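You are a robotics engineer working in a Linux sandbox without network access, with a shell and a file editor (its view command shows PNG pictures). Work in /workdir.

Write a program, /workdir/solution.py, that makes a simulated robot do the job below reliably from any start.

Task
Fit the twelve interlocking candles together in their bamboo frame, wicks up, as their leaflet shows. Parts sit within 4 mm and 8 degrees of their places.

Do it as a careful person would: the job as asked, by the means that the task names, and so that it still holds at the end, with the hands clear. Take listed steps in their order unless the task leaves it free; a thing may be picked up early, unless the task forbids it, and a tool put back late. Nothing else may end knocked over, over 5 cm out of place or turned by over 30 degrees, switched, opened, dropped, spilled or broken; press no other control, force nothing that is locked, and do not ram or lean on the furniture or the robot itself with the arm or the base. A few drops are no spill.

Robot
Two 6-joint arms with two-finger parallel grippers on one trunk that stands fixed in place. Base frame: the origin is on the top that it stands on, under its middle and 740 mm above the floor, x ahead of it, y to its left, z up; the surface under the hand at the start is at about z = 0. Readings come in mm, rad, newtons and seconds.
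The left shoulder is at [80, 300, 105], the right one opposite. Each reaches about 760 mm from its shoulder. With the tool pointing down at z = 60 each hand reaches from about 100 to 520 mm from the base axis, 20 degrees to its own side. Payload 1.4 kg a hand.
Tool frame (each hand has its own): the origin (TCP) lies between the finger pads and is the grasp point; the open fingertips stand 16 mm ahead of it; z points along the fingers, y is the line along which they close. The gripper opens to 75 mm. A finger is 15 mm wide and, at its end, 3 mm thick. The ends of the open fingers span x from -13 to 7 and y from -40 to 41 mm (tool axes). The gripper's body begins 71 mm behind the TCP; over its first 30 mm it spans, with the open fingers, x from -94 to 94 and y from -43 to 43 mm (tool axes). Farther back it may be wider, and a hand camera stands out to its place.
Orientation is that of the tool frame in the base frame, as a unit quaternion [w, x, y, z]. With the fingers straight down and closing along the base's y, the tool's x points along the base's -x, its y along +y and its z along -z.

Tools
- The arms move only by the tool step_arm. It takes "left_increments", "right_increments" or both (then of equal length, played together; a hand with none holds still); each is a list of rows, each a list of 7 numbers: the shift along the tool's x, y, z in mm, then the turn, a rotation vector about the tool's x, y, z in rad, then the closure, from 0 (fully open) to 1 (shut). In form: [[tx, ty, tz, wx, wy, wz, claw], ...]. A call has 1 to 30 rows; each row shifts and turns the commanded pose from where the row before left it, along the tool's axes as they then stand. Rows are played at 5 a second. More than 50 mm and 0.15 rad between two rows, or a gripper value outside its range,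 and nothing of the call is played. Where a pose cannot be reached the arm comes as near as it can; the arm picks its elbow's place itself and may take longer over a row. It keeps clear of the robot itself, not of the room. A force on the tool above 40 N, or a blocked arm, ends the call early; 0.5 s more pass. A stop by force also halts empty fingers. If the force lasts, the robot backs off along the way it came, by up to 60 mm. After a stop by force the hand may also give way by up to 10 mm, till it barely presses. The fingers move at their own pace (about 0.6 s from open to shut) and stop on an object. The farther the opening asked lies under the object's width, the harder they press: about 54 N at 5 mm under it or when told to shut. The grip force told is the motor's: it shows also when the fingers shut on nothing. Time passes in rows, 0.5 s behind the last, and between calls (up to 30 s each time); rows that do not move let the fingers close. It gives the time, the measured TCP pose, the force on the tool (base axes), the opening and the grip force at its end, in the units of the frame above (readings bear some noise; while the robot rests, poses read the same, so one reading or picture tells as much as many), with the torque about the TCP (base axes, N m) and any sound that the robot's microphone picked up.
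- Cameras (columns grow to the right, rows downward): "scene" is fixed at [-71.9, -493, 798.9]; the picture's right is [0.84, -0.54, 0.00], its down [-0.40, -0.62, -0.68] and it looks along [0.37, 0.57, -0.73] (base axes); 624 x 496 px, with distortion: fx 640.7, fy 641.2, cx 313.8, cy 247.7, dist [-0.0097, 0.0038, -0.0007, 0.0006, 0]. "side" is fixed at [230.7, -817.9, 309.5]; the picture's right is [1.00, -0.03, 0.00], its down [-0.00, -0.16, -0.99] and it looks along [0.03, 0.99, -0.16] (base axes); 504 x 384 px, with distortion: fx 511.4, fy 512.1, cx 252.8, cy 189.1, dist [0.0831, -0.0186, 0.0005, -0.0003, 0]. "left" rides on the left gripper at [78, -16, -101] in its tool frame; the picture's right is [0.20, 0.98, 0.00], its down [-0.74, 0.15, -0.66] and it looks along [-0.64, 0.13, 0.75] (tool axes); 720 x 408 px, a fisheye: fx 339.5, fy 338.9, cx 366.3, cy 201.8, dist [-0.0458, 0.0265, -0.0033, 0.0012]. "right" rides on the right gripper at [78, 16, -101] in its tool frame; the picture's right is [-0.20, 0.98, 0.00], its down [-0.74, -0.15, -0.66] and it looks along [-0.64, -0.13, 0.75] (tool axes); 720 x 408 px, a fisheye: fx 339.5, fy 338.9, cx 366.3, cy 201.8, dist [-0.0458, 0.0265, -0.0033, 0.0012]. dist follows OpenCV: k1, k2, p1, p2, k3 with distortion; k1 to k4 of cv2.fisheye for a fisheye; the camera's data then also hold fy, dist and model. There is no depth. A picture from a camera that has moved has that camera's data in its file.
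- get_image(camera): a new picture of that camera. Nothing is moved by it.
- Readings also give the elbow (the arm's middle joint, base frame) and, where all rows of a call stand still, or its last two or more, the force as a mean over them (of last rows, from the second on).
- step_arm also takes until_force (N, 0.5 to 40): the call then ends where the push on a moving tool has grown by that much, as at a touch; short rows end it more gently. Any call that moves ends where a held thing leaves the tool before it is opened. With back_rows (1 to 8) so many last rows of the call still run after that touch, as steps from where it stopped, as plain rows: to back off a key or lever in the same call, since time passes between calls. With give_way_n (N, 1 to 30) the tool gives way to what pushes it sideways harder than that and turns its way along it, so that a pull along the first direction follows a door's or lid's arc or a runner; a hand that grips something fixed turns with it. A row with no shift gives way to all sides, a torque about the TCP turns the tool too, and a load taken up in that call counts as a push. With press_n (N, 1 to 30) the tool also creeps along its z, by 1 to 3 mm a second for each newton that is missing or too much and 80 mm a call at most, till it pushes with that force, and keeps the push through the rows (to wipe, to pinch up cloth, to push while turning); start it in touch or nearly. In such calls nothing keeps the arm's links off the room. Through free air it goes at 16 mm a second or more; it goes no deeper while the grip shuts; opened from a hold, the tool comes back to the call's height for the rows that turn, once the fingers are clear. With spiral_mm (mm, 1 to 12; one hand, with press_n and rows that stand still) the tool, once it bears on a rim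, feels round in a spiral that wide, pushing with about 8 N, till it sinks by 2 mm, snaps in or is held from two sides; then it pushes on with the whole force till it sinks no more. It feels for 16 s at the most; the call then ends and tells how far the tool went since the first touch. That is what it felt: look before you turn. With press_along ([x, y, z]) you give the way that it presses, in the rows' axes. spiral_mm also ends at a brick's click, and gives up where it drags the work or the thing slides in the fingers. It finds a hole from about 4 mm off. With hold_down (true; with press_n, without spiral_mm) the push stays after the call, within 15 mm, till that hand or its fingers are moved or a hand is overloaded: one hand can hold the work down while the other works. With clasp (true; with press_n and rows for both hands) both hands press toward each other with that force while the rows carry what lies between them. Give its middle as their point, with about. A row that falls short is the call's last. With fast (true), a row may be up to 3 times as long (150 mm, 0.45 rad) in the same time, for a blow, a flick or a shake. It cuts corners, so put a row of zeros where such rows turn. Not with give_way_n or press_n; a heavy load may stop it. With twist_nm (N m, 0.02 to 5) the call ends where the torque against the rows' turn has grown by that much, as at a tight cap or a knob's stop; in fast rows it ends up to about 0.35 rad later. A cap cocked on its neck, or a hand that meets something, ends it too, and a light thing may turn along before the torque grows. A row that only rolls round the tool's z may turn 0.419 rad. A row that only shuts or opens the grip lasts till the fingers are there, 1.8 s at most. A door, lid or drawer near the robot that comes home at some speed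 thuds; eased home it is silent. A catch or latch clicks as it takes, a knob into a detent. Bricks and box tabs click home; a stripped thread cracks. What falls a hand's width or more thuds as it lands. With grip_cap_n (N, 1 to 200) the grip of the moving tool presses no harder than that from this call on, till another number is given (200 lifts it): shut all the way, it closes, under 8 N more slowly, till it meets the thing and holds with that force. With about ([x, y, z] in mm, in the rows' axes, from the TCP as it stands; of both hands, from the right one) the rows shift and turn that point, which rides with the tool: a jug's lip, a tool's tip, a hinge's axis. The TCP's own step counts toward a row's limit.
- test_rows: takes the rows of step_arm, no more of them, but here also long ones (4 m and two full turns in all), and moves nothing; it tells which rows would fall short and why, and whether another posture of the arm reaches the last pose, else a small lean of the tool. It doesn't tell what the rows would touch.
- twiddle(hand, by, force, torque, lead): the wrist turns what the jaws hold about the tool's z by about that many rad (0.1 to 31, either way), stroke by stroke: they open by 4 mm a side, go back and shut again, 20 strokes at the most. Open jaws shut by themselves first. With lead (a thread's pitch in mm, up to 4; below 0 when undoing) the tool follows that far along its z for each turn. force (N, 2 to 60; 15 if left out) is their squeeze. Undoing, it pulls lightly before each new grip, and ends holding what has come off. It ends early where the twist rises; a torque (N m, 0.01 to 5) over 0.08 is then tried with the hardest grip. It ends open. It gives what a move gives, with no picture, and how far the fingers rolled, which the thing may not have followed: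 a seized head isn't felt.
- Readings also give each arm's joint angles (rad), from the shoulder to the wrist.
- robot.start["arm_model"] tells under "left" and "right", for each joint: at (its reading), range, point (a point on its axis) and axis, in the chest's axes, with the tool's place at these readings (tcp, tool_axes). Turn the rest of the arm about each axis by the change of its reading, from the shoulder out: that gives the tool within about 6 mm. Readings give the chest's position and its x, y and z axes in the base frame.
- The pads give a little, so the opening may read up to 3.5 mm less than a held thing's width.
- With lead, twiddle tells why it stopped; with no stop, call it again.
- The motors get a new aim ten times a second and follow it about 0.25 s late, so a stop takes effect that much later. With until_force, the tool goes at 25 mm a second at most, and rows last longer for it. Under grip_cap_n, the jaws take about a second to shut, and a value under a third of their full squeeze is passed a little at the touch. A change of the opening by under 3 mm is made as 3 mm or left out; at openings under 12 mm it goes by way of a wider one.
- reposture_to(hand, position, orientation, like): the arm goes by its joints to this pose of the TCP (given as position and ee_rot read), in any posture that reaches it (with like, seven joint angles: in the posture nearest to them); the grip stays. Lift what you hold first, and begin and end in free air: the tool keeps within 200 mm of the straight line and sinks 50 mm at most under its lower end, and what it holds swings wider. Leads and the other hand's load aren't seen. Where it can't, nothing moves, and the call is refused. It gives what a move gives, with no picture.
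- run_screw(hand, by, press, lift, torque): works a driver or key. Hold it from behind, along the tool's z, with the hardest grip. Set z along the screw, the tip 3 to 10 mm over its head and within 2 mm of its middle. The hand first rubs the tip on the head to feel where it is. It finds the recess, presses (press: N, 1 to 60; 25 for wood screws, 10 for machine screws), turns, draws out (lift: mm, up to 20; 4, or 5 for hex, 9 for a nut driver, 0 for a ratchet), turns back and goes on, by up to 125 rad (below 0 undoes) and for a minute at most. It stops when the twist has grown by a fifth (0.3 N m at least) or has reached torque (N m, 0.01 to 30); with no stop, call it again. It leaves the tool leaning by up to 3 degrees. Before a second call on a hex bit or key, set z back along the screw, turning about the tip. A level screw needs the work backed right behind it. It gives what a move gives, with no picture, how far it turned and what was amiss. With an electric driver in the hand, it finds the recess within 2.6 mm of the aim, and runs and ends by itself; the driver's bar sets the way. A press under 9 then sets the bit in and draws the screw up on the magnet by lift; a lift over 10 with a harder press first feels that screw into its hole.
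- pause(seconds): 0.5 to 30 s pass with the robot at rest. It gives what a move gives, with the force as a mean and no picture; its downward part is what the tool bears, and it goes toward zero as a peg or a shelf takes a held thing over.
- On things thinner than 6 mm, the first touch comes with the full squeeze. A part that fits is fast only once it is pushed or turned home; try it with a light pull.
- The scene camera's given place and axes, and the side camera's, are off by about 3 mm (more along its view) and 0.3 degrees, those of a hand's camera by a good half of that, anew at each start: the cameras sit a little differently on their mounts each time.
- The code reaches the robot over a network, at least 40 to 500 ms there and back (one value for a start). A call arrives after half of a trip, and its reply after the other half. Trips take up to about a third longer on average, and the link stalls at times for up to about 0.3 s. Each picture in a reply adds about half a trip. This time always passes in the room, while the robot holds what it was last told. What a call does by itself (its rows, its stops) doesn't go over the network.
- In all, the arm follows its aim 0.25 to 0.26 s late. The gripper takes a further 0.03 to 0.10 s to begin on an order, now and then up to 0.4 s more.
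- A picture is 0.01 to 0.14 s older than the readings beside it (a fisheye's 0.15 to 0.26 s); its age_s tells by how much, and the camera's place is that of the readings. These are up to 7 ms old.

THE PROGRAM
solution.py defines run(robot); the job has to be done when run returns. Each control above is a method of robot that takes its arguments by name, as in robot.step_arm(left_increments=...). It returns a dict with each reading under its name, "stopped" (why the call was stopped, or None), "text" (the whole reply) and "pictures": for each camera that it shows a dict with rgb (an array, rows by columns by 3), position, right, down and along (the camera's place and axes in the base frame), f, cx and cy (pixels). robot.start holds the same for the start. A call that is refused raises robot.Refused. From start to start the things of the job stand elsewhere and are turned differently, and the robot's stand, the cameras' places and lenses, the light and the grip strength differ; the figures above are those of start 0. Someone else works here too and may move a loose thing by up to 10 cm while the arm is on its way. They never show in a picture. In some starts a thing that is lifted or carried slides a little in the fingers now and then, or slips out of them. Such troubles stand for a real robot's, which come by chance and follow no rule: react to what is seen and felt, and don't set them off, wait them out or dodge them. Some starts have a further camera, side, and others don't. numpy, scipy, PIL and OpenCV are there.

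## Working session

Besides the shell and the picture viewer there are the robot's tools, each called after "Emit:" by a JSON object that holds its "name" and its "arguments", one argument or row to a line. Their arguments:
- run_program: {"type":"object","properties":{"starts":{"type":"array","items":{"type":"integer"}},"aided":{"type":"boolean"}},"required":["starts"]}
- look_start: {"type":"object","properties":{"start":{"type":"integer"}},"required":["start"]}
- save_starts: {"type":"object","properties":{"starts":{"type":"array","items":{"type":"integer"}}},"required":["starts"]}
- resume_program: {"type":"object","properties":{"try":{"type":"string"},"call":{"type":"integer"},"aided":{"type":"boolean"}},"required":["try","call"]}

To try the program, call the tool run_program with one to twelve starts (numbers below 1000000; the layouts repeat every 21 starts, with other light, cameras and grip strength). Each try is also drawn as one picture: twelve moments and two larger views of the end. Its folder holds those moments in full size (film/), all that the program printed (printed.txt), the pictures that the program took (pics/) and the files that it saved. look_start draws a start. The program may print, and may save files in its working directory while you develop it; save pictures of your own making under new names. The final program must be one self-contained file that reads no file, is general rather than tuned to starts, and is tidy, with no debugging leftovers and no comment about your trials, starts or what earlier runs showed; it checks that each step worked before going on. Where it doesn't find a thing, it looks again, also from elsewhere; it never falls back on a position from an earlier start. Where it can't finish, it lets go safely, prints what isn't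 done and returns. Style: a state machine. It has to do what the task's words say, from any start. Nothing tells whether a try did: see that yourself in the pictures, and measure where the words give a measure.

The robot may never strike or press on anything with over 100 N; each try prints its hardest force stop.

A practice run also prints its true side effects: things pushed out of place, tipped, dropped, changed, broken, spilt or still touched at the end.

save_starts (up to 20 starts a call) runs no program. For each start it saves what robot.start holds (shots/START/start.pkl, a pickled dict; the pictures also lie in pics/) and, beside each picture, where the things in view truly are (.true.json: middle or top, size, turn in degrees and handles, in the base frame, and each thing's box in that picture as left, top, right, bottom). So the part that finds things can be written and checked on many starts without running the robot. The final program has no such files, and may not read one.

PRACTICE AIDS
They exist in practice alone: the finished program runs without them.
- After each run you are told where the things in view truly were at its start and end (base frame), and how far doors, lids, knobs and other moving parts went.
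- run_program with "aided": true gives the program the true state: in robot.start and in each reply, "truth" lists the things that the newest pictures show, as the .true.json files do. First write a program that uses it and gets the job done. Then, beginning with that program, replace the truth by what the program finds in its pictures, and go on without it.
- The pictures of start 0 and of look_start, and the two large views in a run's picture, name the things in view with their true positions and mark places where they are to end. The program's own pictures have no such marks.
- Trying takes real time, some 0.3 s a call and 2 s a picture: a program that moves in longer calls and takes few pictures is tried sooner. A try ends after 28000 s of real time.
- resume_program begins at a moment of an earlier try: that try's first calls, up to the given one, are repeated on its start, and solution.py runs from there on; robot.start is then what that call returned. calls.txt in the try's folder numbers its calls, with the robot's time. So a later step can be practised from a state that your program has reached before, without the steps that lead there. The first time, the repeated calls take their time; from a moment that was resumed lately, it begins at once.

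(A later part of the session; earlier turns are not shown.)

```bash
cd /workdir; cat src/e_find.py
```

```text
# ---------------------------------------------------------------- finding parts in a picture

# Each part's colour against the table's, as View.tint tells it.
COLOURS = {
    "yellow": (-0.2, 0.27, -0.78), "white": (0.22, 0.08, 0.03), "grey": (-0.38, 0.01, 0.15),
    "purple": (-0.15, 0.28, 0.22), "teal": (-0.25, -0.44, 0.37), "pink": (0.0, 0.36, -0.02),
    "green": (-0.5, -0.07, -0.33), "orange": (-0.3, 0.53, -0.66), "blue": (-0.35, -0.16, 0.56),
    "brown": (-0.64, 0.32, -0.26), "red": (-0.55, 0.75, -0.32), "black": (-0.92, 0.08, 0.08),
    "frame": (-0.33, 0.31, -0.46),
}
SHADE = np.array([-1.0, 0.05, -0.2], np.float32)
BLOCK = CandleShape([(0, 0.0)] * 4)
LYING_MIDDLE = 20.0


class Match(collections.namedtuple("Match", "body support count")):
    """A body fitted to a picture, the share of its visible edge points that lie on an edge there, and their number."""

    @property
    def evidence(self):
        return self.count * (self.support - 0.45)


NO_MATCH = Match(None, 0.0, 1000)


def best_match(matches):
    return max([NO_MATCH, *matches], key=lambda match: match.evidence)


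def likeness(tint, name, shade=0.0):
    """How well these colours pass for the part's, 0 to 1. They may be darker by the shade, and glare pales them."""
    colour = np.array(COLOURS[name], np.float32)
    off, depth = tint - colour, np.linalg.norm(colour[1:])
    off = off - np.clip(-off[..., :1], 0.0, shade) * SHADE * (1, *[min(1.0, 1.1 + colour[0])] * 2)
    along = off[..., 1:] @ colour[1:] / depth
    across = (off[..., 1] * colour[2] - off[..., 2] * colour[1]) / depth
    return np.exp(-0.5 * ((off[..., 0] / 0.33) ** 2 + (along / (0.03 + 0.26 * depth)) ** 2
                          + (across / (0.04 + 0.09 * depth)) ** 2))


def is_table(tint):
    brightness, red, blue = np.moveaxis(tint, -1, 0)
    return (np.abs(brightness + 0.15) < 0.65) & (np.abs(red + 0.015) < 0.06) & (np.abs(blue + 0.02) < 0.14)


def in_sight(view, points, bodies):
    """Which points the view shows, with none of the bodies in front of them."""
    keep = view.shows(view.project(points))
    for body in bodies:
        keep[keep] = ~body.hides(view.eye, points[keep])
    return keep


def colour_match(view, body, others=()):
    """How well what shows of the body's upper faces has its colour, 0 to 1; undecided if too little of them shows."""
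    points = apply(body.pose, body.shape.swatches[body.shape.swatch_normals @ body.pose[2, :3] > 0.55])
    points = points[in_sight(view, points, [body, *others])]
    if len(points) < 5:
        return 0.11
    return float(np.percentile(likeness(sample(view.tint, view.project(points)), body.name, 0.6), 65))


def shows_whole(view, body, others=()):
    """Whether enough of the body shows to tell it from others, and its turn: of a candle, the whole top."""
    return in_sight(view, apply(body.pose, body.shape.top), others).mean() > (0.5 if body.name == "frame" else 0.94)


def slide(view, body, radius, others=(), plane=np.eye(3)[:2]):
    """Shifts the body in a plane, within the radius, to where its edges match best. Gives that score and the body."""
    points, tangents = visible_edges(view, body, others)
    if len(points) < 30:
        return 0.0, None
    stride = 1.7 * np.linalg.norm(body.middle() - view.eye) / view.focal[0]
    span = np.arange(-round(radius / stride), round(radius / stride) + 1) * stride
    shifts = level_grid(span, span, 0.0).reshape(-1, 3)[:, :2] @ plane
    shifts = shifts[np.linalg.norm(shifts, axis=1) <= radius + stride / 2]
    rows, columns = view.usable.shape
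    thin = 1 + len(points) // 200
    world, pixels, normals, _ = image_edges(view, body, points[::thin], tangents[::thin])
    slopes = view.project(world[:, None] + np.eye(3)) - pixels[:, None]
    moved = (pixels[:, None] + 0.5 + shifts @ slopes).astype(np.int32)
    direction = np.round(np.arctan2(normals[:, 1], normals[:, 0]) * 8 / math.pi).astype(np.int32) % 8
    row, column = np.clip(moved[..., 1], 0, rows - 1), np.clip(moved[..., 0], 0, columns - 1)
    cells = (direction[:, None] * rows + row) * columns + column
    scores = thin * view.response.ravel()[cells].sum(axis=0, dtype=np.float32)
    return scores.max(), body.at(pose(shifts[scores.argmax()]) @ body.pose)


def search(view, body, yaws, radius, others=()):
    """The body turned by one of the yaws and shifted within the radius, so that its edges match the picture best."""
    slides = [slide(view, body.at(nudged(body.pose, (0, 0, 0, 0, 0, yaw))), radius, others) for yaw in yaws]
    return max([(0.0, None), *slides], key=lambda option: option[0])[1]


def fitted(view, body, covariance, others=(), prior=None, reaches=MIDDLING):
    """The match of the body alone, from near where it is."""
    found = body.at(body.pose)
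    priors = [body.pose if prior is None else prior, view.pose]
    fit = Fit(view, [found], block_diag(covariance, FIXED), priors, others, reaches)
    return Match(found, fit.support[body.name], fit.count[body.name])


def confirm(view, body, others=(), loose=1.0, least=0.1):
    """The match of a body that rests near where it is, if it has at least so much of its colour."""
    match = body and fitted(view, body, spread(4.0, 1.5 * DEG * loose, 5 * DEG, 4.0 * loose), others)
    return match if match and colour_match(view, match.body, others) > least else NO_MATCH


def track(view, body, others=(), loose=1.0):
    """The match of the body near its expected pose."""
    best = NO_MATCH
    for radius in (0.0, 9.0 * min(loose, 2.0)) if np.linalg.norm(body.middle() - view.eye) < 480 else ():
        start = search(view, body, np.array([-5, 0, 5]) * DEG, radius, others) if radius else body
        match = confirm(view, start, others, loose, 0.003)
        if match.support > max(best.support + 0.03, 0.7 - 0.15 * min(match.count / 150, 1)) and match.count >= 60:
            best = match
        if best.support > 0.8:
            break
    return best


def colour_spots(view, names, within=None):
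    """Places where the picture has a big enough patch of these parts' colours, best first.

    They lie within these cells of the table; if none are given, they have bare table round them."""
    size, level = (21, FRAME_HEIGHT) if "frame" in names else (7, HEIGHT)
    tint, shown = view.from_above(level)
    like = np.max([likeness(tint, name) for name in names], axis=0) * (shown if within is None else shown & within)
    share = cv2.blur(like, (size, size))
    merit = np.where(share > 0.22, 2 + share - cv2.blur(like, (3 * size, 3 * size)), 0.0)
    if within is None:
        bare = cv2.blur(np.float32(is_table(tint) & shown), (3 * size + 2, 3 * size + 2))
        merit = np.where(bare > 0.18, merit + 0.5 * bare * (merit > 0), 0.0)
    spots = []
    while len(spots) < 3 and merit.max() > 0:
        i, j = np.unravel_index(merit.argmax(), merit.shape)
        spots.append(np.array([TABLE_XS[i], TABLE_YS[j], level]))
        merit[np.hypot(TABLE_XS[:, None] - TABLE_XS[i], TABLE_YS - TABLE_YS[j]) < 6 * size] = 0
    return spots


def best_turn(view, candle, others=(), loose=1.0):
    """The best match among the candle's quarter turns on the spot."""
    roughs = [search(view, candle, (angle + np.array([-4, 0, 4])) * DEG, 3.0, others) for angle in (0, 90, 180, 270)]
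    matches = [confirm(view, rough, others, loose) for rough in roughs]
    return best_match(match for match in matches if match.count >= 100)


def detect_candle(view, candle, spot, others, loose):
    """The match of the candle standing upright near the spot, turned in any way."""
    rough = search(view, candle.at(flat_pose(*spot[:2], 0.0)), np.arange(0, 360, 7.5) * DEG, 18.0, others)
    return best_turn(view, rough, others, loose) if rough else NO_MATCH


def agreement(view, bodies, others):
    """The share of the bodies' visible edge points that lie on the picture's edges, close to where the bodies are."""
    matches = [fitted(view, body, standing(1.0, DEG), [other for other in bodies + others if other is not body],
                      reaches=FINE) for body in bodies]
    return sum(match.support * match.count for match in matches) / max(sum(match.count for match in matches), 1)


def upright(view, body, level):
    """The body stood upright on this level, along the line on which the view shows its top."""
    height = body.shape.box[1, 2]
    top = view.on_level(view.project(apply(body.pose, height * UP)), level + height)[0]
    return body.at(flat_pose(*top[:2], yaw_of(body.pose), level))


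def find_block(view, candles, near, others, loose):
    """The candles that are fitted together, as the view shows them somewhere near this point; or none."""
    within = np.hypot(TABLE_XS[:, None] - near[0], TABLE_YS - near[1]) < FrameShape.radius + 20
    anchors = (upright(view, candle.at(pose(spot - HEIGHT * UP)), FRAME_FLOOR) for candle in candles
               for spot in colour_spots(view, [candle.name], within)[:1 + 2 // len(candles)])
    for anchor in itertools.islice(anchors, 4):
        pattern = [candle.at(inverse(slot(anchor.name)) @ slot(candle.name)) for candle in candles]
        rough = search(view, Body("rims", RimsShape(pattern), anchor.pose), np.arange(0, 360, 4) * DEG, 16.0, others)
        block = [candle.at(rough.pose @ candle.pose) for candle in pattern] if rough else []
        if sum(colour_match(view, candle, others) for candle in block) > 0.15 * len(block):
            for index, candle in enumerate(block):
                match = track(view, candle, others + block[:index] + block[index + 1:], loose)
                block[index] = upright(view, match.body or candle, FRAME_FLOOR)
            if agreement(view, block, others) > 0.62:
                return block
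    return []


def detect_frame(view, frame, block, spot, heading, others, loose):
    """The match of the frame near the spot: round the block of candles, or without one nearest to the heading."""
    starts = [candle.pose @ inverse(slot(candle.name)) for candle in block[:1]]
    start = frame.at(flat_pose(*spot[:2], yaw_of(starts[0]) if block else heading))
    rough = search(view, start, np.arange(-88, 90, 4) * DEG, 55.0, others + block)
    matches = []
    for found in map(frame.at, starts + [(rough or start).pose]):
        for radius in (20.0, 8.0):
            found = search(view, found, np.array([-4, -2, 0, 2, 4]) * DEG, radius, others + block) or found
        matches.append(confirm(view, found, others + block, loose))
    return best_match(match for match in matches if match.support > (0.58 if block else 0.66) and match.count >= 100
                      and shows_whole(view, match.body, others)
                      and all(is_free(candle.at(raised(candle.pose, 6)), [match.body], 5) for candle in block))


def wick_sign(view, candle, height, others):
    """+1 if something small stands out at this height on the candle's axis, -1 if not, 0 if that place doesn't show."""
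    centre = apply(candle.pose, [height * UP])
    if not in_sight(view, centre + level_grid((-2, 2), (-2, 2), 0.0).reshape(-1, 3), [candle, *others]).all():
        return 0.0
    pixels = level_grid(*[np.arange(-6, 6.1, 0.5)] * 2, 0.0)[..., :2] * view.focal / np.linalg.norm(centre - view.eye)
    patch = np.log(sample(view.image, view.project(centre) + pixels).mean(axis=-1) + 10).astype(np.float32)
    specks = [np.abs(cv2.morphologyEx(patch, kind, np.ones((7, 7)))) for kind in (cv2.MORPH_TOPHAT, cv2.MORPH_BLACKHAT)]
    return float(np.clip(np.max(specks, axis=0)[7:18, 7:18].max() / 0.06 - 2, -1, 1))


def guess_tumbled(view, candle, middle, others):
    """Likely poses of a candle with its middle near this one: resting on something level, or leaning."""
    small = view.shrunk(np.linalg.norm(middle - view.eye) / view.focal[0])
    near = [other for other in others if other.distance(middle) < 70]
    rests = [candle.at(flat_pose(*middle[:2], yaw, middle[2] - LYING_MIDDLE) @ rest)
             for rest in candle.shape.rests for yaw in np.arange(0, 360, 10) * DEG]
    blocks = [Body(candle.name, BLOCK, about_middle(pose(middle - HEIGHT / 2 * UP), turned))
              for turned in BLOCK_TUMBLES]
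    for starts in (rests, blocks):
        slides = sorted((slide(small, start, 24.0, near) for start in starts), key=lambda option: -option[0])
        roughs = (rough for _, rough in slides[:60]
                  if rough and colour_match(view, rough, near) > 0.05 and is_free(rough, near, 9))
        matches = [fitted(view, rough, spread(6.0, 6 * DEG), near, reaches=WIDE)
                   for rough in itertools.islice(roughs, 10)]
        yield from (match.body.pose for match in sorted(matches, key=lambda match: -match.evidence)[:2])


def is_free(candle, others, depth):
    """Whether the candle reaches less than this deep into the table and into the other bodies."""
    points = apply(candle.pose, candle.shape.points[::3])
    return points[:, 2].min() > -depth and all(other.distance(points).min() > -depth for other in others)


def weigh(views, candle, others):
    """How much speaks for the candle's pose in these views together, and its match in each of them."""
    merit, matches = 0.0, [fitted(view, candle, spread(2.0, 3 * DEG), others) for view in views]
    for view, match in zip(views, matches):
        wick = wick_sign(view, match.body, HEIGHT + 2.5, others) - wick_sign(view, match.body, -2.5, others)
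        merit += match.evidence + 8 * wick + 20 * colour_match(view, match.body, others)
    return merit, matches


def best_tumble(views, candle, guesses, others):
    """The matches of the best among the likeliest guesses, each in all 24 ways in which it can fill its block."""
    likely = sorted(guesses, key=lambda where: -weigh(views, candle.at(where), others)[0])[:3]
    options = [candle.at(about_middle(where, turned)) for where in likely for turned in BLOCK_TURNS]
    weighed = [weigh(views, option, others) for option in options if is_free(option, others, 6)]
    return max(weighed, key=lambda option: option[0], default=(0.0, []))[1]


def grain_side(view, frame):
    """Above zero if the dark streak in the frame's floor lies on the side of its +y, below zero if on the other."""
    floor = apply(frame.pose, level_grid(np.arange(-55, 56), (-26, -17, -9, 9, 17, 26), FRAME_FLOOR))
    pixels = view.project(floor)
    tint = sample(view.tint, pixels)
    rows = (view.shows(pixels) & (likeness(tint, "frame") > 0.1)).all(axis=1)
    return float((tint[rows, :, 0] @ (-1, 2, -1, 1, -2, 1)).sum() / np.linalg.norm(frame.middle() - view.eye))


def find_held(view, candle, tool, hold):
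    """The pose in the tool's axes of the candle between the fingers, which may have slid from this hold; or None."""
    axes, hold = block_diag(tool[:3, :3], tool[:3, :3]), between_pads(hold)
    covariance = axes @ np.diag([1.2, 0.3, 1.2, 0.25 * DEG, 0.7 * DEG, 0.25 * DEG]) ** 2 @ axes.T
    matches = [fitted(view, candle.at(tool @ hold), covariance)]
    for swing in np.arange(-24, 25, 3) * DEG if matches[0].support < 0.72 else ():
        swung = tool @ pose(10 * UP) @ turn("y", swing) @ pose(-10 * UP) @ hold
        _, rough = slide(view, candle.at(swung), 12.0, plane=tool[:3, 0:3:2].T)
        matches += [fitted(view, rough, covariance)] if rough else []
    best = best_match(matches)
    if matches[0].support > 0.5 and best.evidence < matches[0].evidence + 8:
        return inverse(tool) @ matches[0].body.pose
    return inverse(tool) @ best.body.pose if best.support > 0.62 else None


def between_pads(hold):
    """The nearest pose, in the tool's axes, that a candle can have when the pads press on two of its sides."""
    across = np.abs(hold[1, :3]).argmax()
    axes = hold[:3, :3].copy()
    axes[1, :] = axes[:, across] = 0.0
    axes[1, across] = np.sign(hold[1, across])
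    result = pose(hold[:3, 3], axes)
    result[1, 3] -= apply(result, (0, 0, HEIGHT / 2))[1]
    return result
```

```bash
cd /workdir; cat src/f_map.py src/g_room.py
```

```text
# ---------------------------------------------------------------- the map of the parts

PLANAR = [0, 1, 5]


def fit_floor(view, body):
    """The error that is left in a fitted pose however many edges it has, since edges are never seen quite true."""
    way = body.middle() - view.eye
    pixel, size = np.linalg.norm(way) / view.focal[0], body.shape.box[1, 1] - body.shape.box[0, 1]
    depth = 0.3 * pixel / size * way
    return block_diag(np.outer(depth, depth) + (0.2 * pixel) ** 2 * np.eye(3), (0.3 * pixel / size) ** 2 * np.eye(3))


class Map:
    """Where the parts stand and what the arms' readings miss, in one Kalman filter.

    placed are the names of the candles in the frame, and heading is how the frame was turned when last known."""

    def __init__(self, arms):
        self.arms = arms
        self.frame = Body("frame", FrameShape())
        self.candles = {name: Body(name, CandleShape(sides)) for name, sides in CANDLES.items()}
        self.bodies = [*self.candles.values(), self.frame]
        self.placed, self.heading = [], 0.0
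        size = len(Arm.ERROR_SPREAD)
        self.rows = {arm: np.arange(size) + i * size for i, arm in enumerate(arms)}
        self.rows.update({body: np.arange(3) + len(arms) * size + 3 * i for i, body in enumerate(self.bodies)})
        self.covariance = np.diag(np.r_[np.tile(Arm.ERROR_SPREAD, len(arms)), np.ones(3 * len(self.bodies))] ** 2)
        self.pin_down()

    def pin_down(self):
        """Rules out that the arms and the parts all shift or turn as one, which no picture can tell."""
        drifts = np.zeros((len(self.covariance), 3))
        for arm in self.arms:
            x, y, _ = arm.linkage.base
            drifts[self.rows[arm][[0, 6, 7]]] = [(0, 0, arm.linkage.signs[0]), (1, 0, -y), (0, 1, x)]
        self.covariance -= drifts @ np.linalg.pinv(drifts.T @ np.linalg.solve(self.covariance, drifts)) @ drifts.T

    def known(self):
        return [body for body in self.bodies if body.pose is not None]

    def others(self, body):
        return [other for other in self.known() if other is not body]

    def inside(self):
        return [self.candles[name] for name in self.placed]

    def outside(self):
        return [body for body in self.known() if body is not self.frame and body.name not in self.placed]

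    def put(self, body, where, shift=60.0, yaw=20 * DEG):
        """Starts the body's estimate afresh."""
        body.pose, rows = where, self.rows[body]
        self.covariance[rows, :] = self.covariance[:, rows] = 0.0
        self.covariance[rows, rows] = np.array([shift, shift, yaw]) ** 2

    def attach(self, candle, where, shift, yaw):
        """Starts the estimate of a candle in the frame afresh: but for these errors, as sure as the frame's."""
        self.put(candle, where, shift, yaw)
        x, y = where[:2, 3] - self.frame.pose[:2, 3]
        link = np.eye(len(self.covariance))
        link[np.ix_(self.rows[candle], self.rows[self.frame])] = [(1, 0, -y), (0, 1, x), (0, 0, 1)]
        self.covariance = link @ self.covariance @ link.T

    def loosen(self, bodies, shift, yaw):
        """Allows for these bodies having moved as one."""
        effect = np.zeros((len(self.covariance), 3))
        for body in bodies:
            x, y = body.pose[:2, 3] - bodies[0].pose[:2, 3]
            effect[self.rows[body]] = np.array([(1, 0, -y), (0, 1, x), (0, 0, 1)]) * (shift, shift, yaw)
        self.covariance += effect @ effect.T

    def doubt(self, arm, measured):
        """How unsure the height and the tilt of the arm's camera are: about 1 once the arm is well known."""
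        slopes = arm.error_slopes(measured + arm.errors[:6])
        variance = np.diag(slopes @ self.covariance[np.ix_(self.rows[arm], self.rows[arm])] @ slopes.T)
        return float(np.clip(math.sqrt(max(variance[2] / 16, variance[3:5].max() / (1.5 * DEG) ** 2)), 1.0, 4.0))

    def absorb(self, arm, measured, view, carried=()):
        """Finds the parts in a picture that the arm took at these joint readings, and learns from them.

        What it carries is given in the tool's axes. Gives the names of the parts that were seen.
        Afterwards the view holds its camera's fitted pose."""
        view.pose = arm.tool(measured + arm.errors[:6]) @ arm.lens
        loose, seen = self.doubt(arm, measured), {}
        in_hand = [body.name for body in carried]
        for group, locate in ((self.candles.values(), self.locate_candle), ([self.frame], self.locate_frame)):
            hiding = [body.at(view.pose @ inverse(arm.lens) @ body.pose) for body in carried]
            for body in group:
                if body.name not in in_hand:
                    others = [seen.get(other, other) for other in self.others(body)] + hiding
                    found = locate(view, body, others, loose)
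                    if found:
                        seen[body] = found
            if seen:
                self.notice_moves(view, seen, loose)
                fit, slopes = self.fit(arm, measured, view, seen, hiding)
        if seen:
            self.update(fit, slopes)
            angles = arm.linkage.solve(inverse(arm.foot()) @ view.pose @ inverse(arm.lens))
            arm.play = arm.play if angles is None else angles - measured - arm.errors[:6]
        if self.frame in seen and self.placed and agreement(view, self.inside(), self.outside() + hiding) < 0.5:
            self.find_frame(view, self.outside() + hiding, loose)
        return [body.name for body in seen]

    def locate_frame(self, view, frame, others, loose):
        """The frame as the view shows it: near its place on the map, or else wherever its colours are."""
        if frame.pose is not None:
            self.heading = yaw_of(frame.pose)
            match = track(view, frame, others, loose)
            if match.body:
                return match.body
        return self.find_frame(view, [other for other in others if other.name not in self.placed], loose)

    def find_frame(self, view, others, loose):
        """Finds the frame afresh, and the candles in it, which may have been pushed off their seats as one."""
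        for spot in colour_spots(view, ["frame", *self.placed]):
            block = find_block(view, self.inside(), spot, others, loose)
            if block or not self.placed:
                found = detect_frame(view, self.frame, block, spot, self.heading, others, loose).body
                if found:
                    self.adopt(view, self.frame, found, loose)
                    onto_map = self.frame.pose @ inverse(upright(view, found, 0.0).pose)
                    places = {self.candles[candle.name]: onto_map @ candle.pose for candle in block}
                    if sum(misfit(where, candle.pose) - 6 for candle, where in places.items()) > 0:
                        for candle, where in places.items():
                            self.attach(candle, where, 3.0, 3 * DEG)
                    return found
        return None

    def locate_candle(self, view, candle, others, loose):
        """The candle as the view shows it: near its place on the map, or else wherever its colour is."""
        unsettled = candle.name not in self.placed and not candle.tumbled
        if candle.pose is not None:
            match = track(view, candle, others, loose)
            if match.body and (not unsettled or not shows_whole(view, match.body, others)
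                               or np.linalg.norm(candle.middle() - view.eye) > 0.8 * candle.told_from):
                return match.body
            if match.body:
                turned = best_turn(view, match.body, others, loose)
                match = turned if turned.evidence > match.evidence + 2 else match
                if not self.has_rival(view, match, 6.0, others, loose):
                    return self.adopt(view, candle, match.body, loose)
                candle.pose = None
        for spot in colour_spots(view, [candle.name]) if unsettled else ():
            clear = [other for other in others
                     if np.linalg.norm(other.middle()[:2] - spot[:2]) > 25 or other.name == "frame"]
            match = detect_candle(view, candle, spot, clear, loose)
            if (match.support > 0.72 and shows_whole(view, match.body, clear)
                    and not self.has_rival(view, match, 0.0, clear, loose)):
                return self.adopt(view, candle, match.body, loose)
        return None

    def has_rival(self, view, match, lead, others, loose):
        """Whether another loose candle explains what was found better, by more than the lead."""
        merit = match.evidence + 20 * colour_match(view, match.body) + lead
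        for rival in self.candles.values():
            colour = colour_match(view, rival.at(match.body.pose))
            if rival.name not in [match.body.name, *self.placed] and colour > 0.1:
                if best_turn(view, rival.at(match.body.pose), others, loose).evidence + 20 * colour > merit:
                    return True
        return False

    def adopt(self, view, body, found, loose):
        """Takes a body that was found afresh onto the map, unless it is there already."""
        where = upright(view, found, 0.0).pose
        body.told_from = np.linalg.norm(body.at(where).middle() - view.eye)
        if body.pose is not None:
            step = difference(where, body.pose)
            if np.linalg.norm(step[:3]) < 12 * loose ** 2 and np.linalg.norm(step[3:]) < 8 * DEG:
                return found
        self.put(body, where)
        for candle in self.inside() if body is self.frame else ():
            self.attach(candle, self.seat(candle), 1.5, 2 * DEG)
        return found

    def guesses(self, view, candle, within):
        """Likely poses of a candle that lies in any way within these cells: on the table, the frame or its candles."""
        for spot in colour_spots(view, [candle.name], within)[:2]:
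            for level in (0.0, FRAME_FLOOR, FRAME_FLOOR + HEIGHT):
                middle = view.on_level(view.project(spot), level + LYING_MIDDLE)[0]
                under = self.inside() if level > FRAME_FLOOR else [self.frame]
                if not level or any(body.distance(np.r_[middle[:2], level - 1]) < 20 for body in under):
                    yield from guess_tumbled(view, candle, middle, self.others(candle))

    def adopt_tumbled(self, views, candle, guesses):
        """Takes the candle onto the map at the best of the guesses, if two of the views bear it out."""
        others = self.others(candle)
        good = [(view, match) for view, match in zip(views, best_tumble(views, candle, guesses, others))
                if match.support > 0.68 and match.count >= 100 and colour_match(view, match.body, others) > 0.12]
        if len(good) < 2:
            return
        view, (found, _, _) = max(good, key=lambda pair: pair[1].evidence)
        rest = min(candle.shape.rests, key=lambda rest: tilt_of(found.pose @ inverse(rest)))
        turned, level = found.pose @ inverse(rest), candle.at(rest).middle()[2]
        on_table = tilt_of(turned) < 7 * DEG and abs(found.middle()[2] - level) < 6
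        middle = view.on_level(view.project(found.middle()), level)[0]
        self.put(candle, flat_pose(*middle[:2], yaw_of(turned)) @ rest if on_table else found.pose, 5.0, 4 * DEG)
        candle.tumbled = not (on_table and rest is candle.shape.rests[0])

    def notice_moves(self, view, seen, loose):
        """Allows for the bodies that stand off their places on the map, more than the others do, having been moved."""
        steps = {body: view.on_level(view.project(found.middle()), body.middle()[2])[0] - body.middle()
                 for body, found in seen.items()}
        common, allowed = (np.median(list(steps.values()), axis=0), 2.0) if len(seen) > 2 else (0.0, 5.0)
        for body, step in steps.items():
            limit = loose * (allowed + 0.01 * np.linalg.norm(body.middle() - view.eye))
            yaw = difference(seen[body].pose, body.pose)[5]
            if np.linalg.norm(step - common) > limit or abs(yaw) > 5 * DEG * loose:
                self.loosen([body] + (self.inside() if body is self.frame else []), 10.0, 8 * DEG)

    def fit(self, arm, measured, view, seen, hiding):
        """Fits the camera and the seen bodies together, starting from their single fits."""
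        angles = measured + arm.errors[:6]
        slopes = np.zeros((6 * len(seen) + 6, len(self.covariance)))
        for i, body in enumerate(seen):
            slopes[6 * i + np.array(PLANAR), self.rows[body]] = 1.0
        slopes[-6:, self.rows[arm]] = arm.error_slopes(angles)
        play = slopes[-6:, self.rows[arm][:6]] * Arm.PLAY_SPREAD
        covariance = slopes @ self.covariance @ slopes.T + block_diag(
            *(fit_floor(view, found) for found in seen.values()), play @ play.T + spread(0.4, 0.05 * DEG))
        priors = [body.pose for body in seen] + [arm.tool(angles) @ arm.lens]
        hiding = hiding + [body for body in self.known() if body not in seen]
        return Fit(view, list(seen.values()), covariance, priors, hiding), slopes

    def update(self, fit, slopes):
        reach = self.covariance @ slopes.T
        step = reach @ fit.pull
        self.covariance -= reach @ fit.stiffness @ reach.T
        self.covariance = (self.covariance + self.covariance.T) / 2
        for arm in self.arms:
            arm.errors = arm.errors + step[self.rows[arm]]
            self.covariance[self.rows[arm], self.rows[arm]] += (0.02 * Arm.ERROR_SPREAD) ** 2
        for body in self.known():
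            x, y, yaw = step[self.rows[body]]
            body.pose = nudged(body.pose, (x, y, 0, 0, 0, yaw))

    def allow_for_jostling(self):
        """Allows for the frame, and each candle in it, having been shifted a little."""
        if self.frame.pose is not None:
            self.loosen([self.frame] + self.inside(), 1.0, 0.5 * DEG)
            for candle in self.inside():
                self.loosen([candle], 0.7, 1.0 * DEG)

    def seat(self, candle, inward=0.0):
        """The candle's own place in the frame, moved by so much away from any wall beside it."""
        place = slot(candle.name)
        beside_wall = np.abs(place[:2, 3]) + PITCH > FRAME_INNER
        return self.frame.pose @ pose(np.r_[-inward * np.sign(place[:2, 3]) * beside_wall, 0.0]) @ place

    def neighbours(self, candle):
        return [other for other in self.inside()
                if np.linalg.norm((slot(other.name) - slot(candle.name))[:3, 3]) < 1.6 * PITCH]

    def place(self, candle):
        """Where the candle belongs beside its neighbours, which stand a little or far off their seats."""
        seat, near = self.seat(candle), self.neighbours(candle)
        if not near:
            return seat
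        step = np.mean([difference(other.pose, self.seat(other)) for other in near], axis=0)
        pivot = pose(np.mean([self.seat(other)[:3, 3] for other in near], axis=0))
        return nudged(pivot, step * (1, 1, 0, 0, 0, abs(step[5]) > 4 * DEG)) @ inverse(pivot) @ seat

    def entry(self, candle):
        """The pose, close to the candle's place, in which it passes between its neighbours with the most room."""
        place, near = self.place(candle), self.neighbours(candle)
        if not near:
            return self.seat(candle, 1.0)
        shifts = level_grid(*[np.arange(-2.1, 2.2, 0.15)] * 2, 0.0).reshape(-1, 3)
        options = []
        for yaw in np.arange(-3, 3.1, 0.5) * DEG:
            rim = apply(place @ turn("z", yaw), np.c_[candle.shape.outline, np.full(len(candle.shape.outline), 8.0)])
            room = np.min([other.distance(rim + shifts[:, None]).min(axis=1) for other in near], axis=0)
            merit = np.minimum(room, 1.1) - 0.1 * (shifts ** 2).sum(axis=1) - 0.1 * (HALF * yaw) ** 2
            options.append((merit.max(), pose(shifts[merit.argmax()]) @ place @ turn("z", yaw)))
        return max(options, key=lambda option: option[0])[1]

    def admit(self, view, candle, where):
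        """Counts the candle as placed, on the frame's floor along the line on which the view shows it."""
        self.attach(candle, upright(view, candle.at(where), FRAME_FLOOR).pose, 0.4, 0.5 * DEG)
        self.placed.append(candle.name)
        candle.tumbled = False

    def sighting(self, view, candle):
        """The pose in which the view shows the candle upright in or over its place in the frame, or None."""
        best, others = NO_MATCH, self.others(candle)
        for height in (0, 4, 8, 12):
            start = raised(self.place(candle), height)
            rough = search(view, candle.at(start), np.array([-2, 0, 2]) * DEG, 3.0, others)
            match = fitted(view, rough, spread(1.5, 2 * DEG, rise=3.0), others, start) if rough else NO_MATCH
            if match.support > max(best.support + 0.03, 0.63) and match.count >= 80:
                bamboo = colour_match(view, Body("frame", candle.shape, match.body.pose), others)
                best = match if colour_match(view, match.body, others) > max(0.15, bamboo - 0.15) else best
        return best.body and best.body.pose


# ---------------------------------------------------------------- what else is on and round the table

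LEAFLET_LEAN, LEAFLET_HEIGHT, KIT_HEIGHT = 31 * DEG, 290.0, 125.0
LEVELS = np.arange(0.0, 420, 6)


class Room:
    """Keeps the arms off whatever is not bare table: the wall at the left, the leaflets that lean back at the far
    side, the other kit at the right, and the robot's own posts."""

    def __init__(self, views, bodies, arms):
        cells = level_grid(TABLE_XS, TABLE_YS, 0.0)
        x, y = cells[..., 0], cells[..., 1]
        bare = np.zeros(x.shape, bool)
        for view in views:
            tint, shown = view.from_above(0.0)
            bare |= ndimage.binary_opening(is_table(tint) & shown, np.ones((3, 3)))
        labels, _ = ndimage.label(bare)
        bare = labels == np.bincount(labels[bare]).argmax()
        self.wall = self.find_wall(bare)
        beyond = y > np.polyval(self.wall, x)
        for body in bodies:
            bare |= body.distance(cells + (0, 0, 5)) < 10
        posts = np.zeros(x.shape)
        feet = [(arm.foot_place(), 46, 80) for arm in arms]
        for centre, radius, height in [((0, 0), 52, 55), ((0, 0), 38, 420), *feet]:
            posts = np.maximum(posts, height * (np.hypot(x - centre[0], y - centre[1]) < radius))
        plates = (x < 110) & (np.abs(y) > 185) | (np.hypot(x, y) < 75) | (x < 0)
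        taken = ndimage.binary_opening(~bare & ~beyond & ~plates, np.ones((7, 7)))
        behind = np.cumsum(taken & (x > 480), axis=0) * CELL
        leaflets = np.minimum(behind / math.tan(LEAFLET_LEAN), LEAFLET_HEIGHT) * taken
        boards = np.zeros(x.shape, np.uint8)
        at_right = np.uint8(taken & (y < -70) & (x < 490))
        for outline in cv2.findContours(at_right, cv2.RETR_EXTERNAL, cv2.CHAIN_APPROX_SIMPLE)[0]:
            cv2.fillConvexPoly(boards, cv2.convexHull(outline), 1)
        kit = np.where(ndimage.binary_erosion(boards, iterations=2), KIT_HEIGHT, 25.0 * boards)
        self.heights = np.max([posts, leaflets, kit, 25.0 * taken, 3.0 * plates, 1000.0 * beyond], axis=0)
        self.open = ndimage.binary_erosion(self.heights < 10, iterations=2)
        solid = self.heights[..., None] > np.maximum(LEVELS, 5)
        self.field = (ndimage.distance_transform_edt(~solid, (CELL, CELL, LEVELS[1])) - CELL / 2).astype(np.float32)
        self.field[solid] = -ndimage.distance_transform_cdt(solid)[solid] * CELL

    @staticmethod
    def find_wall(bare):
        """The line y(x) along which the bare table ends at the left."""
        rows = np.flatnonzero((TABLE_XS > 120) & (TABLE_XS < 600) & bare.any(axis=1))
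        xs, ys = TABLE_XS[rows], np.array([TABLE_YS[bare[row]].max() for row in rows]) + CELL / 2
        lines = [np.polyfit(xs[[a, b]], ys[[a, b]], 1) for a, b in itertools.combinations(range(0, len(xs), 8), 2)]
        on_line = max((np.abs(np.polyval(line, xs) - ys) < 4 for line in lines), key=np.sum)
        return np.polyfit(xs[on_line], ys[on_line], 1)

    def distance(self, points):
        place = (points - (TABLE_XS[0], TABLE_YS[0], 0.0)) / (CELL, CELL, LEVELS[1])
        return ndimage.map_coordinates(self.field, place.T, order=1, mode="nearest")
```

```bash
cd /workdir; cat src/h_plan.py
```

```text
# ---------------------------------------------------------------- grips and ways

GRIP_DEPTH, GRIP_WIDTH, RELEASE_OPENING, APPROACH_OPENING = 12.0, 2 * HALF, 41.0, 50.0
PICK_RISE, SLOT_RISE, ARRIVAL_RISE = GRIP_DEPTH + 16.0, HEIGHT + 5.0, HEIGHT + 22.0
SLIDING_ROOM = 16.0
PARKED = {"left": np.array([0.0, -0.4, 1.95, 1.45, 1.57, 0.0]), "right": np.array([0.15, -0.4, 1.85, 1.45, 1.57, 0.0])}

# Angles in degrees. Oblique tilts are for a candle that lies on its side or its head.
# A rock is how far from its rest a candle is let go.
TILTS, STEEP_TILTS, LEANS = (0, 8, -8, 16, -16, 24, 32), (-24, -32, 40, 48), (8, -8, 16, -16, 24, -24)
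RIGHTING_TILTS, OBLIQUE_TILTS = (-42, -50, -58, 54, 62, 70), (-75, -90, -110, -135, -150, 80, 90, 110, 135, 150)
ROCKS = (0, 14, -14, 26, -26)

# A way to take a candle: from which of its four sides, tilted about the line of closing, leaning across it, with the
# fingers opened how wide. They close on two of its sides, or with ends (+1 or -1) on its top and its foot.
Pinch = collections.namedtuple("Pinch", "quarter tilt lean opening ends", defaults=(0, APPROACH_OPENING, 0))
PLAIN = [Pinch(*key) for key in itertools.product(range(4), TILTS)]
AWKWARD = [Pinch(*key) for key in itertools.product(range(4), TILTS + STEEP_TILTS, (0, *LEANS))]
RIGHTING = [Pinch(*key) for key in itertools.product(range(4), RIGHTING_TILTS)]
ANY = [pinch._replace(opening=opening) for opening in (APPROACH_OPENING, 66.0) for pinch in
       [*(pinch for pinch in AWKWARD if pinch.lean % 16 == 0), *RIGHTING,
        *(Pinch(*key) for key in itertools.product(range(4), OBLIQUE_TILTS)),
        *(Pinch(quarter, tilt, ends=ends)
          for quarter, tilt, ends in itertools.product(range(4), (0, 22, 45, 67), (1, -1)))]]


class Plan(collections.namedtuple("Plan", "candle arm pinch grip spot")):
    """What to do with a candle. The grip is the tool's pose in its axes. The spot is the pose in which
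    it is let go on the table; without one, it goes into the frame."""

    @property
    def tips_over(self):
        return tilt_of(self.spot) > DEG

    @property
    def release_opening(self):
        return FULL_OPENING if self.tips_over else APPROACH_OPENING


@functools.lru_cache(maxsize=None)
def grip_of(candle, pinch):
    """The tool's pose, in the candle's axes, that pinches two flat cheeks just short of any knob or wick on them."""
    turned, tilt, lean = turn("z", pinch.quarter * math.pi / 2), pinch.tilt * DEG, pinch.lean * DEG
    if pinch.ends:
        return (turned @ turn("z", tilt) @ pose((5.5, 0, HEIGHT / 2)) @ turn("y", -math.pi / 2)
                @ turn("z", pinch.ends * math.pi / 2) @ pose((-1, 0, -FINGER_TIP)))
    oblique = not min(STEEP_TILTS) <= pinch.tilt <= max(STEEP_TILTS)
    side = 1 if oblique and tilt > 0 else -1
    knobs = [centre @ turned[:2, :2] for centre in candle.shape.knobs]
    setback = max([2.0] + [KNOB_RADIUS + 2.3 + side * x for x, y in knobs if abs(y) > HALF])
    tilted = turn("x", math.pi) @ turn("y", -tilt) @ pose((-FINGER_FRONT, 0, -FINGER_TIP))
    if oblique:
        tip = np.array([(FINGER_FRONT, 0, FINGER_TIP), (FINGER[0][1], 0, FINGER_TIP)])
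        x, _, z = apply(tilted, tip).T
        return turned @ pose((side * (setback - min(side * x)), 0, HEIGHT / 2 + 7 * math.cos(tilt) - z.mean())) @ tilted
    corner = (-setback - GRIP_DEPTH * math.tan(max(tilt, 0)), 0, 6 - GRIP_DEPTH + 11.7 * math.sin(max(-tilt, 0)))
    return turned @ pose((0, 0, HEIGHT - 6 - 7 * abs(math.sin(lean)))) @ turn("x", lean) @ pose(corner) @ tilted


def slant_of(tool):
    """How far the fingers point off straight down, in degrees."""
    return 180 - tilt_of(tool) / DEG


def ball_gap(first, second):
    return (np.linalg.norm(first[:, None, :3] - second[:, :3], axis=2) - first[:, 3:] - second[:, 3]).min()


class Planner:
    """Chooses arm, grip and way so that the arm keeps clear of everything."""

    def __init__(self, world, room):
        self.world, self.room = world, room
        self.failed = set()
        self.idle = {}
        self.refresh()

    def refresh(self, present=False):
        """Notes where the arms stand in each other's way: parked, or where they are now."""
        for arm, other in itertools.permutations(self.world.arms):
            self.idle[arm] = other.balls(other.angles() if present else PARKED[other.side], FULL_OPENING)[:40]

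    def slack(self, arm, angles, opening, bodies, load=None, sag=0.0):
        """By how many mm the arm is clearer than it has to be, with its load (points in the tool's axes) sagging."""
        balls = arm.balls(angles, opening)
        if load is not None:
            balls = np.vstack([balls, np.c_[apply(arm.tool(angles), load) - sag * UP, np.zeros(len(load))]])
        hand = balls[16:]
        gaps = [(self.room.distance(balls[3:, :3]) - balls[3:, 3]).min() - 7, (hand[:, 2] - hand[:, 3]).min() - 2,
                ball_gap(hand, balls[:6]) - 8, ball_gap(balls[:40], self.idle[arm]) - 25]
        low = hand[hand[:, 2] - hand[:, 3] < 110]
        for body in bodies if len(low) else ():
            if np.abs(low[:, :2] - body.pose[:2, 3]).max(axis=1).min() < body.shape.radius + 45:
                gaps.append((body.distance(low[:, :3]) - low[:, 3]).min() - 2)
        return min(gaps)

    def station(self, arm, tool, rises, opening, bodies):
        """How good it is for the tool to go straight down through these heights over a pose; below 0 if it can't."""
        postures = []
        for rise in rises:
            postures.append(arm.solve(raised(tool, rise), 0.03))
            if postures[-1] is None:
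                return -math.inf
        least = math.inf
        for angles in postures:
            least = min(least, self.slack(arm, angles, opening, bodies))
            if least < 0:
                return least
        joints = min(map(arm.slack, postures)) - 0.06
        return min(least, 12.0) + 25 * min(joints, 0.1) if joints >= 0 else 80 * joints

    def pick_merit(self, arm, tool, bodies, opening=APPROACH_OPENING, levels=2):
        return self.station(arm, tool, np.linspace(0, PICK_RISE, levels), opening, bodies)

    def insertion_merit(self, arm, tool, bodies):
        return self.station(arm, tool, (SLOT_RISE, GRIP_DEPTH + 14.0), GRIP_WIDTH + 8, bodies)

    def release_rise(self, arm, tool, bodies):
        """How far over its seat a candle has to be let go, for the fingers to stay over its neighbours."""
        openings = (GRIP_WIDTH - 2, RELEASE_OPENING + 2)
        tips = apply(tool, np.vstack([hand_balls(arm.side, opening)[:, :3] for opening in openings]))
        tips = tips[tips[:, 2] < 80]
        near = [body for body in bodies if body.distance(tips).min() < 25]
        return next((rise for rise in np.arange(0.5, 25, 0.5)
                     if all(body.distance(tips + rise * UP).min() > 1.2 for body in near)), 25.0)

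    def drawback(self, candle, arm, pinch, tool):
        """What speaks against a pinch: its slant, and that it or one like it has failed."""
        failures = [key for key in self.failed if key[:2] == (candle, arm) and key[2].quarter == pinch.quarter]
        has_failed = (candle, arm, pinch) in failures
        return 0.2 * slant_of(tool) + 0.2 * abs(pinch.lean) + 4 * len(failures) + 50 * has_failed

    def picks(self, candle, pinches=None, ignored=None):
        """The merit of each way in which the candle can be taken from where it is."""
        bodies = [body for body in self.world.known() if body is not ignored and (body is not candle or candle.tumbled)]
        result = {}
        for arm, pinch in itertools.product(self.world.arms, pinches or (ANY if candle.tumbled else AWKWARD)):
            tool = candle.pose @ grip_of(candle, pinch)
            merit = self.pick_merit(arm, tool, bodies, pinch.opening, 6 if candle.tumbled else 2)
            if merit >= 0:
                merit -= self.drawback(candle, arm, pinch, tool)
                result[arm, pinch] = merit - 50 * arm.crowds_foot(tool, pinch.opening)
        return result

    def insertions(self, candle):
        """The merit of each way in which the candle can be brought into its place in the frame."""
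        bodies, result = self.world.others(candle), {}
        for arm, pinch in itertools.product(self.world.arms, PLAIN):
            tool = self.world.seat(candle) @ grip_of(candle, pinch)
            merit = self.insertion_merit(arm, tool, bodies)
            if merit >= 0:
                merit -= 0.3 * self.release_rise(arm, tool, bodies)
                result[arm, pinch] = merit - 0.5 * self.drawback(candle, arm, pinch, tool)
        return result

    def choose(self, candle, active):
        """The plan that takes the candle into the frame; else to a better spot; else that clears the way to it."""
        self.refresh()
        insertions, picks = self.insertions(candle), {} if candle.tumbled else self.picks(candle, PLAIN)
        direct = {key: picks[key] + insertions[key] + (key[0] is active) for key in picks if key in insertions}
        if direct and max(direct.values()) > -20:
            arm, pinch = max(direct, key=direct.get)
            return Plan(candle, arm, pinch, grip_of(candle, pinch), None)
        plan = self.detour(candle, self.picks(candle), candle.middle()) if insertions else None
        loose = [other for other in self.world.outside() if other is not candle]
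        for other in sorted(loose, key=lambda other: np.linalg.norm(other.middle() - candle.middle()))[:3]:
            if plan is None and (other.tumbled or insertions and self.picks(candle, ignored=other)):
                plan = self.detour(other, self.picks(other), other.middle(), away_from=candle.middle())
        return plan

    def reach_in(self, candle, plan):
        """A plan with which the hand gets at the candle in the frame: this one, if it does."""
        if plan and plan.candle is candle and plan.spot is None:
            return plan
        self.refresh()
        insertions = self.insertions(candle)
        arm, pinch = max(insertions, key=insertions.get, default=(None, None))
        return arm and Plan(candle, arm, pinch, grip_of(candle, pinch), None)

    def put_aside(self, plan, hold, start):
        """The plan that sets the candle in hand down on a new spot: held as it is now, or else as it was taken."""
        self.refresh()
        tried = None if plan.spot is None else plan.spot[:3, 3]
        as_held = self.detour(plan.candle, {(plan.arm, plan.pinch._replace(lean=0)): 0.0}, start, tried, inverse(hold))
        return as_held or self.detour(plan.candle, {(plan.arm, plan.pinch): 0.0}, start)

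    def free_spots(self, candle, start, away_from):
        """Roomy spots on the table, those on the way from the start to the frame first."""
        spots = level_grid(np.arange(150, 460, 20), np.arange(-140, 400, 20), HEIGHT / 2).reshape(-1, 3)
        gaps = [body.distance(spots) for body in self.world.others(candle)]
        room = np.min([self.room.distance(spots) - 15, *gaps], axis=0)
        ends = [start] if self.world.frame.pose is None else [start, self.world.frame.middle()]
        way = sum(np.linalg.norm(spots - end, axis=1) for end in ends)
        merit = np.where(room > 38, np.minimum(room, 65) - 0.08 * way, -math.inf)
        if away_from is not None:
            merit[np.linalg.norm(spots - away_from, axis=1) < 140] = -math.inf
        while merit.max() > -math.inf:
            spot = spots[merit.argmax()]
            merit[np.linalg.norm(spots - spot, axis=1) < 50] = -math.inf
            yield spot

    def detour(self, candle, picks, start, away_from=None, grip=None):
        """The plan that sets the candle down where it can be taken again in a better way: upright if that can be."""
        upright, *lying = candle.shape.rests
        spots = list(self.free_spots(candle, start, away_from))
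        insertions = {} if self.world.frame.pose is None else self.insertions(candle)
        nexts = {key: insertions[key] for key in sorted(insertions, key=insertions.get, reverse=True)[:8]}
        options = self.set_downs(self.releases(candle, picks, upright, grip), upright, nexts, spots)
        if not options and (candle.tumbled or grip is not None):
            laying = [Pinch(quarter, tilt) for quarter, tilt in itertools.product(range(4), (-150, -135, 135, 150))
                      if candle.shape.sides[(quarter + 2 * (tilt > 0)) % 4][0] <= 0]
            nexts = {(arm, pinch): -15.0 * (pinch in laying) for arm in self.world.arms for pinch in RIGHTING + laying}
            options = [option for rest in lying
                       for option in self.set_downs(self.releases(candle, picks, rest, grip), rest, nexts, spots[:4])]
        return max(options, key=lambda option: option[0])[1] if options else None

    def releases(self, candle, picks, rest, grip):
        """The best plans, with their merits, that let the candle go over the origin so that it comes to this rest."""
        options = []
        for (arm, pinch), rock in itertools.product(picks, ROCKS if candle.tumbled or grip is not None else [0]):
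            held = grip_of(candle, pinch) if grip is None else grip
            closing = (rest @ held)[:3, 1]
            spot = candle.shape.grounded(pose(axes=rotation(closing * rock * DEG)) @ rest)
            plan = Plan(candle, arm, pinch, held, spot)
            hand = moved_balls(plan.spot @ held, hand_balls(arm.side, plan.release_opening))
            if abs(closing[2]) < 0.45 and (hand[:, 2] - hand[:, 3]).min() > 4:
                options.append((picks[arm, pinch] - 0.3 * abs(rock) - 0.1 * slant_of(plan.spot @ held), plan))
        return sorted(options, key=lambda option: -option[0])[:10]

    def set_downs(self, releases, rest, nexts, spots):
        """The releases moved to the spots and turned in any way, with merits that count the best next pinch."""
        options, promising = [], 0
        for spot in spots if releases else ():
            candle = releases[0][1].candle
            bodies = self.world.others(candle)
            for goal in (flat_pose(*spot[:2], yaw) for yaw in np.arange(0, 360, 20) * DEG):
                plans = [(merit, plan._replace(spot=goal @ plan.spot)) for merit, plan in releases]
                downs = [self.pick_merit(plan.arm, plan.spot @ plan.grip, bodies, plan.release_opening)
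                         for _, plan in plans]
                if max(downs) >= 2:
                    agains = {(arm, pinch): self.pick_merit(arm, goal @ rest @ grip_of(candle, pinch), bodies)
                              for arm, pinch in nexts}
                    onward = max([again + nexts[key] for key, again in agains.items() if again >= 3], default=-50.0)
                    options += [(merit + 0.5 * down + onward, plan)
                                for (merit, plan), down in zip(plans, downs) if down >= 2]
                    promising += onward > 0 or not nexts
            if promising >= 8:
                break
        return options

    def lookouts(self, point, arms):
        """Joint angles from which the camera of one of these arms looks down on the point, from different sides."""
        self.refresh()
        for twist, arm in itertools.product((0, 90, -90, 45, -45), arms):
            way = point[:2] - arm.foot_place()
            turned = flat_pose(*point[:2], math.atan2(way[1], way[0]) + twist * DEG, point[2])
            for tilt, lean in itertools.product((0, 15, 30), (0, 15, -15)):
                angles = arm.solve(turned @ turn("z", -twist * DEG) @ turn("y", -tilt * DEG) @ turn("x", lean * DEG)
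                                   @ turn("z", twist * DEG) @ TOOL_DOWN @ pose((25, 0, -95)))
                if angles is not None and self.slack(arm, angles, FULL_OPENING, self.world.known()) > 5:
                    yield arm, angles
                    break

    def route(self, arm, goal, opening, load=None):
        """True joint angles that lead to the goal, closely spaced where the way is tight; None if no way is found.

        Wherever a load goes sideways, it has room to hang lower, as it does when it slides in the fingers."""
        self.refresh(present=True)
        bodies, ends = self.world.known(), np.array([arm.tool()[:2, 3], arm.tool(goal)[:2, 3]])

        def slack(angles):
            sideways = np.linalg.norm(arm.tool(angles)[:2, 3] - ends, axis=1).min()
            return self.slack(arm, angles, opening, bodies, load, min(sideways, SLIDING_ROOM))

        return Route(arm, goal, slack).find()


class Route:
    """The search for a way between two postures that keeps the more clear the farther it is from them."""

    def __init__(self, arm, goal, slack):
        self.arm, self.slack, self.ends = arm, slack, (arm.angles(), goal)
        self.floors = [min(slack(angles) - 1.5, 0.0) for angles in self.ends]
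        self.end_marks = [self.marks(angles) for angles in self.ends]

    def marks(self, angles):
        return apply(self.arm.tool(angles), [(0, 0, FINGER_TIP), (90, 0, -110), (-90, 0, -70), (-44, 0, -190)])

    def leg(self, start, end):
        """The postures after the start on a straight line to the end, or None if that line isn't clear."""
        shift = np.linalg.norm(self.marks(start) - self.marks(end), axis=1).max()
        travel = shift + 20 * np.abs(end - start).max() + 1e-6
        postures, share, slack = [], 0.0, self.slack(start)
        while share < 1:
            share = min(1.0, share + np.clip(1.5 * slack, 8.0, 45.0) / travel)
            postures.append(start + share * (end - start))
            marks, slack = self.marks(postures[-1]), self.slack(postures[-1])
            if slack < min(10.0, *(floor + 0.15 * np.linalg.norm(marks - end_marks, axis=1).min()
                                   for floor, end_marks in zip(self.floors, self.end_marks))):
                return None
        return postures

    def through(self, corners):
        postures = []
        for start, end in zip(corners, corners[1:]):
            leg = self.leg(start, end)
            if leg is None:
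                return None
            postures += leg
        return postures

    def find(self):
        start, goal = self.ends
        for height in (75, 100, 115, 130, 150, 180):
            tops = [self.arm.solve_leaning(raised(tool, max(height - tool[2, 3], 0.0)))
                    for tool in map(self.arm.tool, self.ends)]
            postures = all(top is not None for top in tops) and self.through([start, *tops, goal])
            if postures:
                return postures
        corners = self.explore()
        return corners and self.through(self.shortened(corners))

    def explore(self):
        """Grows a random tree of clear legs from each end until the two meet. Gives the corners of that way."""
        random, limits = np.random.default_rng(0), self.arm.linkage.limits + self.arm.errors[:6, None]
        trees = [[[end]] for end in self.ends]
        for attempt in range(1500):
            own, other = trees[attempt % 2], trees[1 - attempt % 2]
            aim = self.ends[attempt % 2] + random.normal(0, random.uniform(0.05, 0.7), 6)
            branch = min(own, key=lambda branch: np.linalg.norm(branch[-1] - aim))
            step = np.clip(aim, limits[:, 0] + 0.04, limits[:, 1] - 0.04) - branch[-1]
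            tip = branch[-1] + step * min(1.0, 0.4 / (np.linalg.norm(step) + 1e-9))
            if self.leg(branch[-1], tip):
                own.append(branch + [tip])
                nearest = min(other, key=lambda branch: np.linalg.norm(branch[-1] - tip))
                corners = (own[-1] + nearest[::-1])[::1 - 2 * (attempt % 2)]
                if self.leg(tip, nearest[-1]) and self.through(corners):
                    return corners
        return None

    def shortened(self, corners):
        result, index = corners[:1], 0
        while index < len(corners) - 1:
            index = next(far for far in range(len(corners) - 1, index, -1) if self.leg(corners[index], corners[far]))
            result.append(corners[index])
        return result
```

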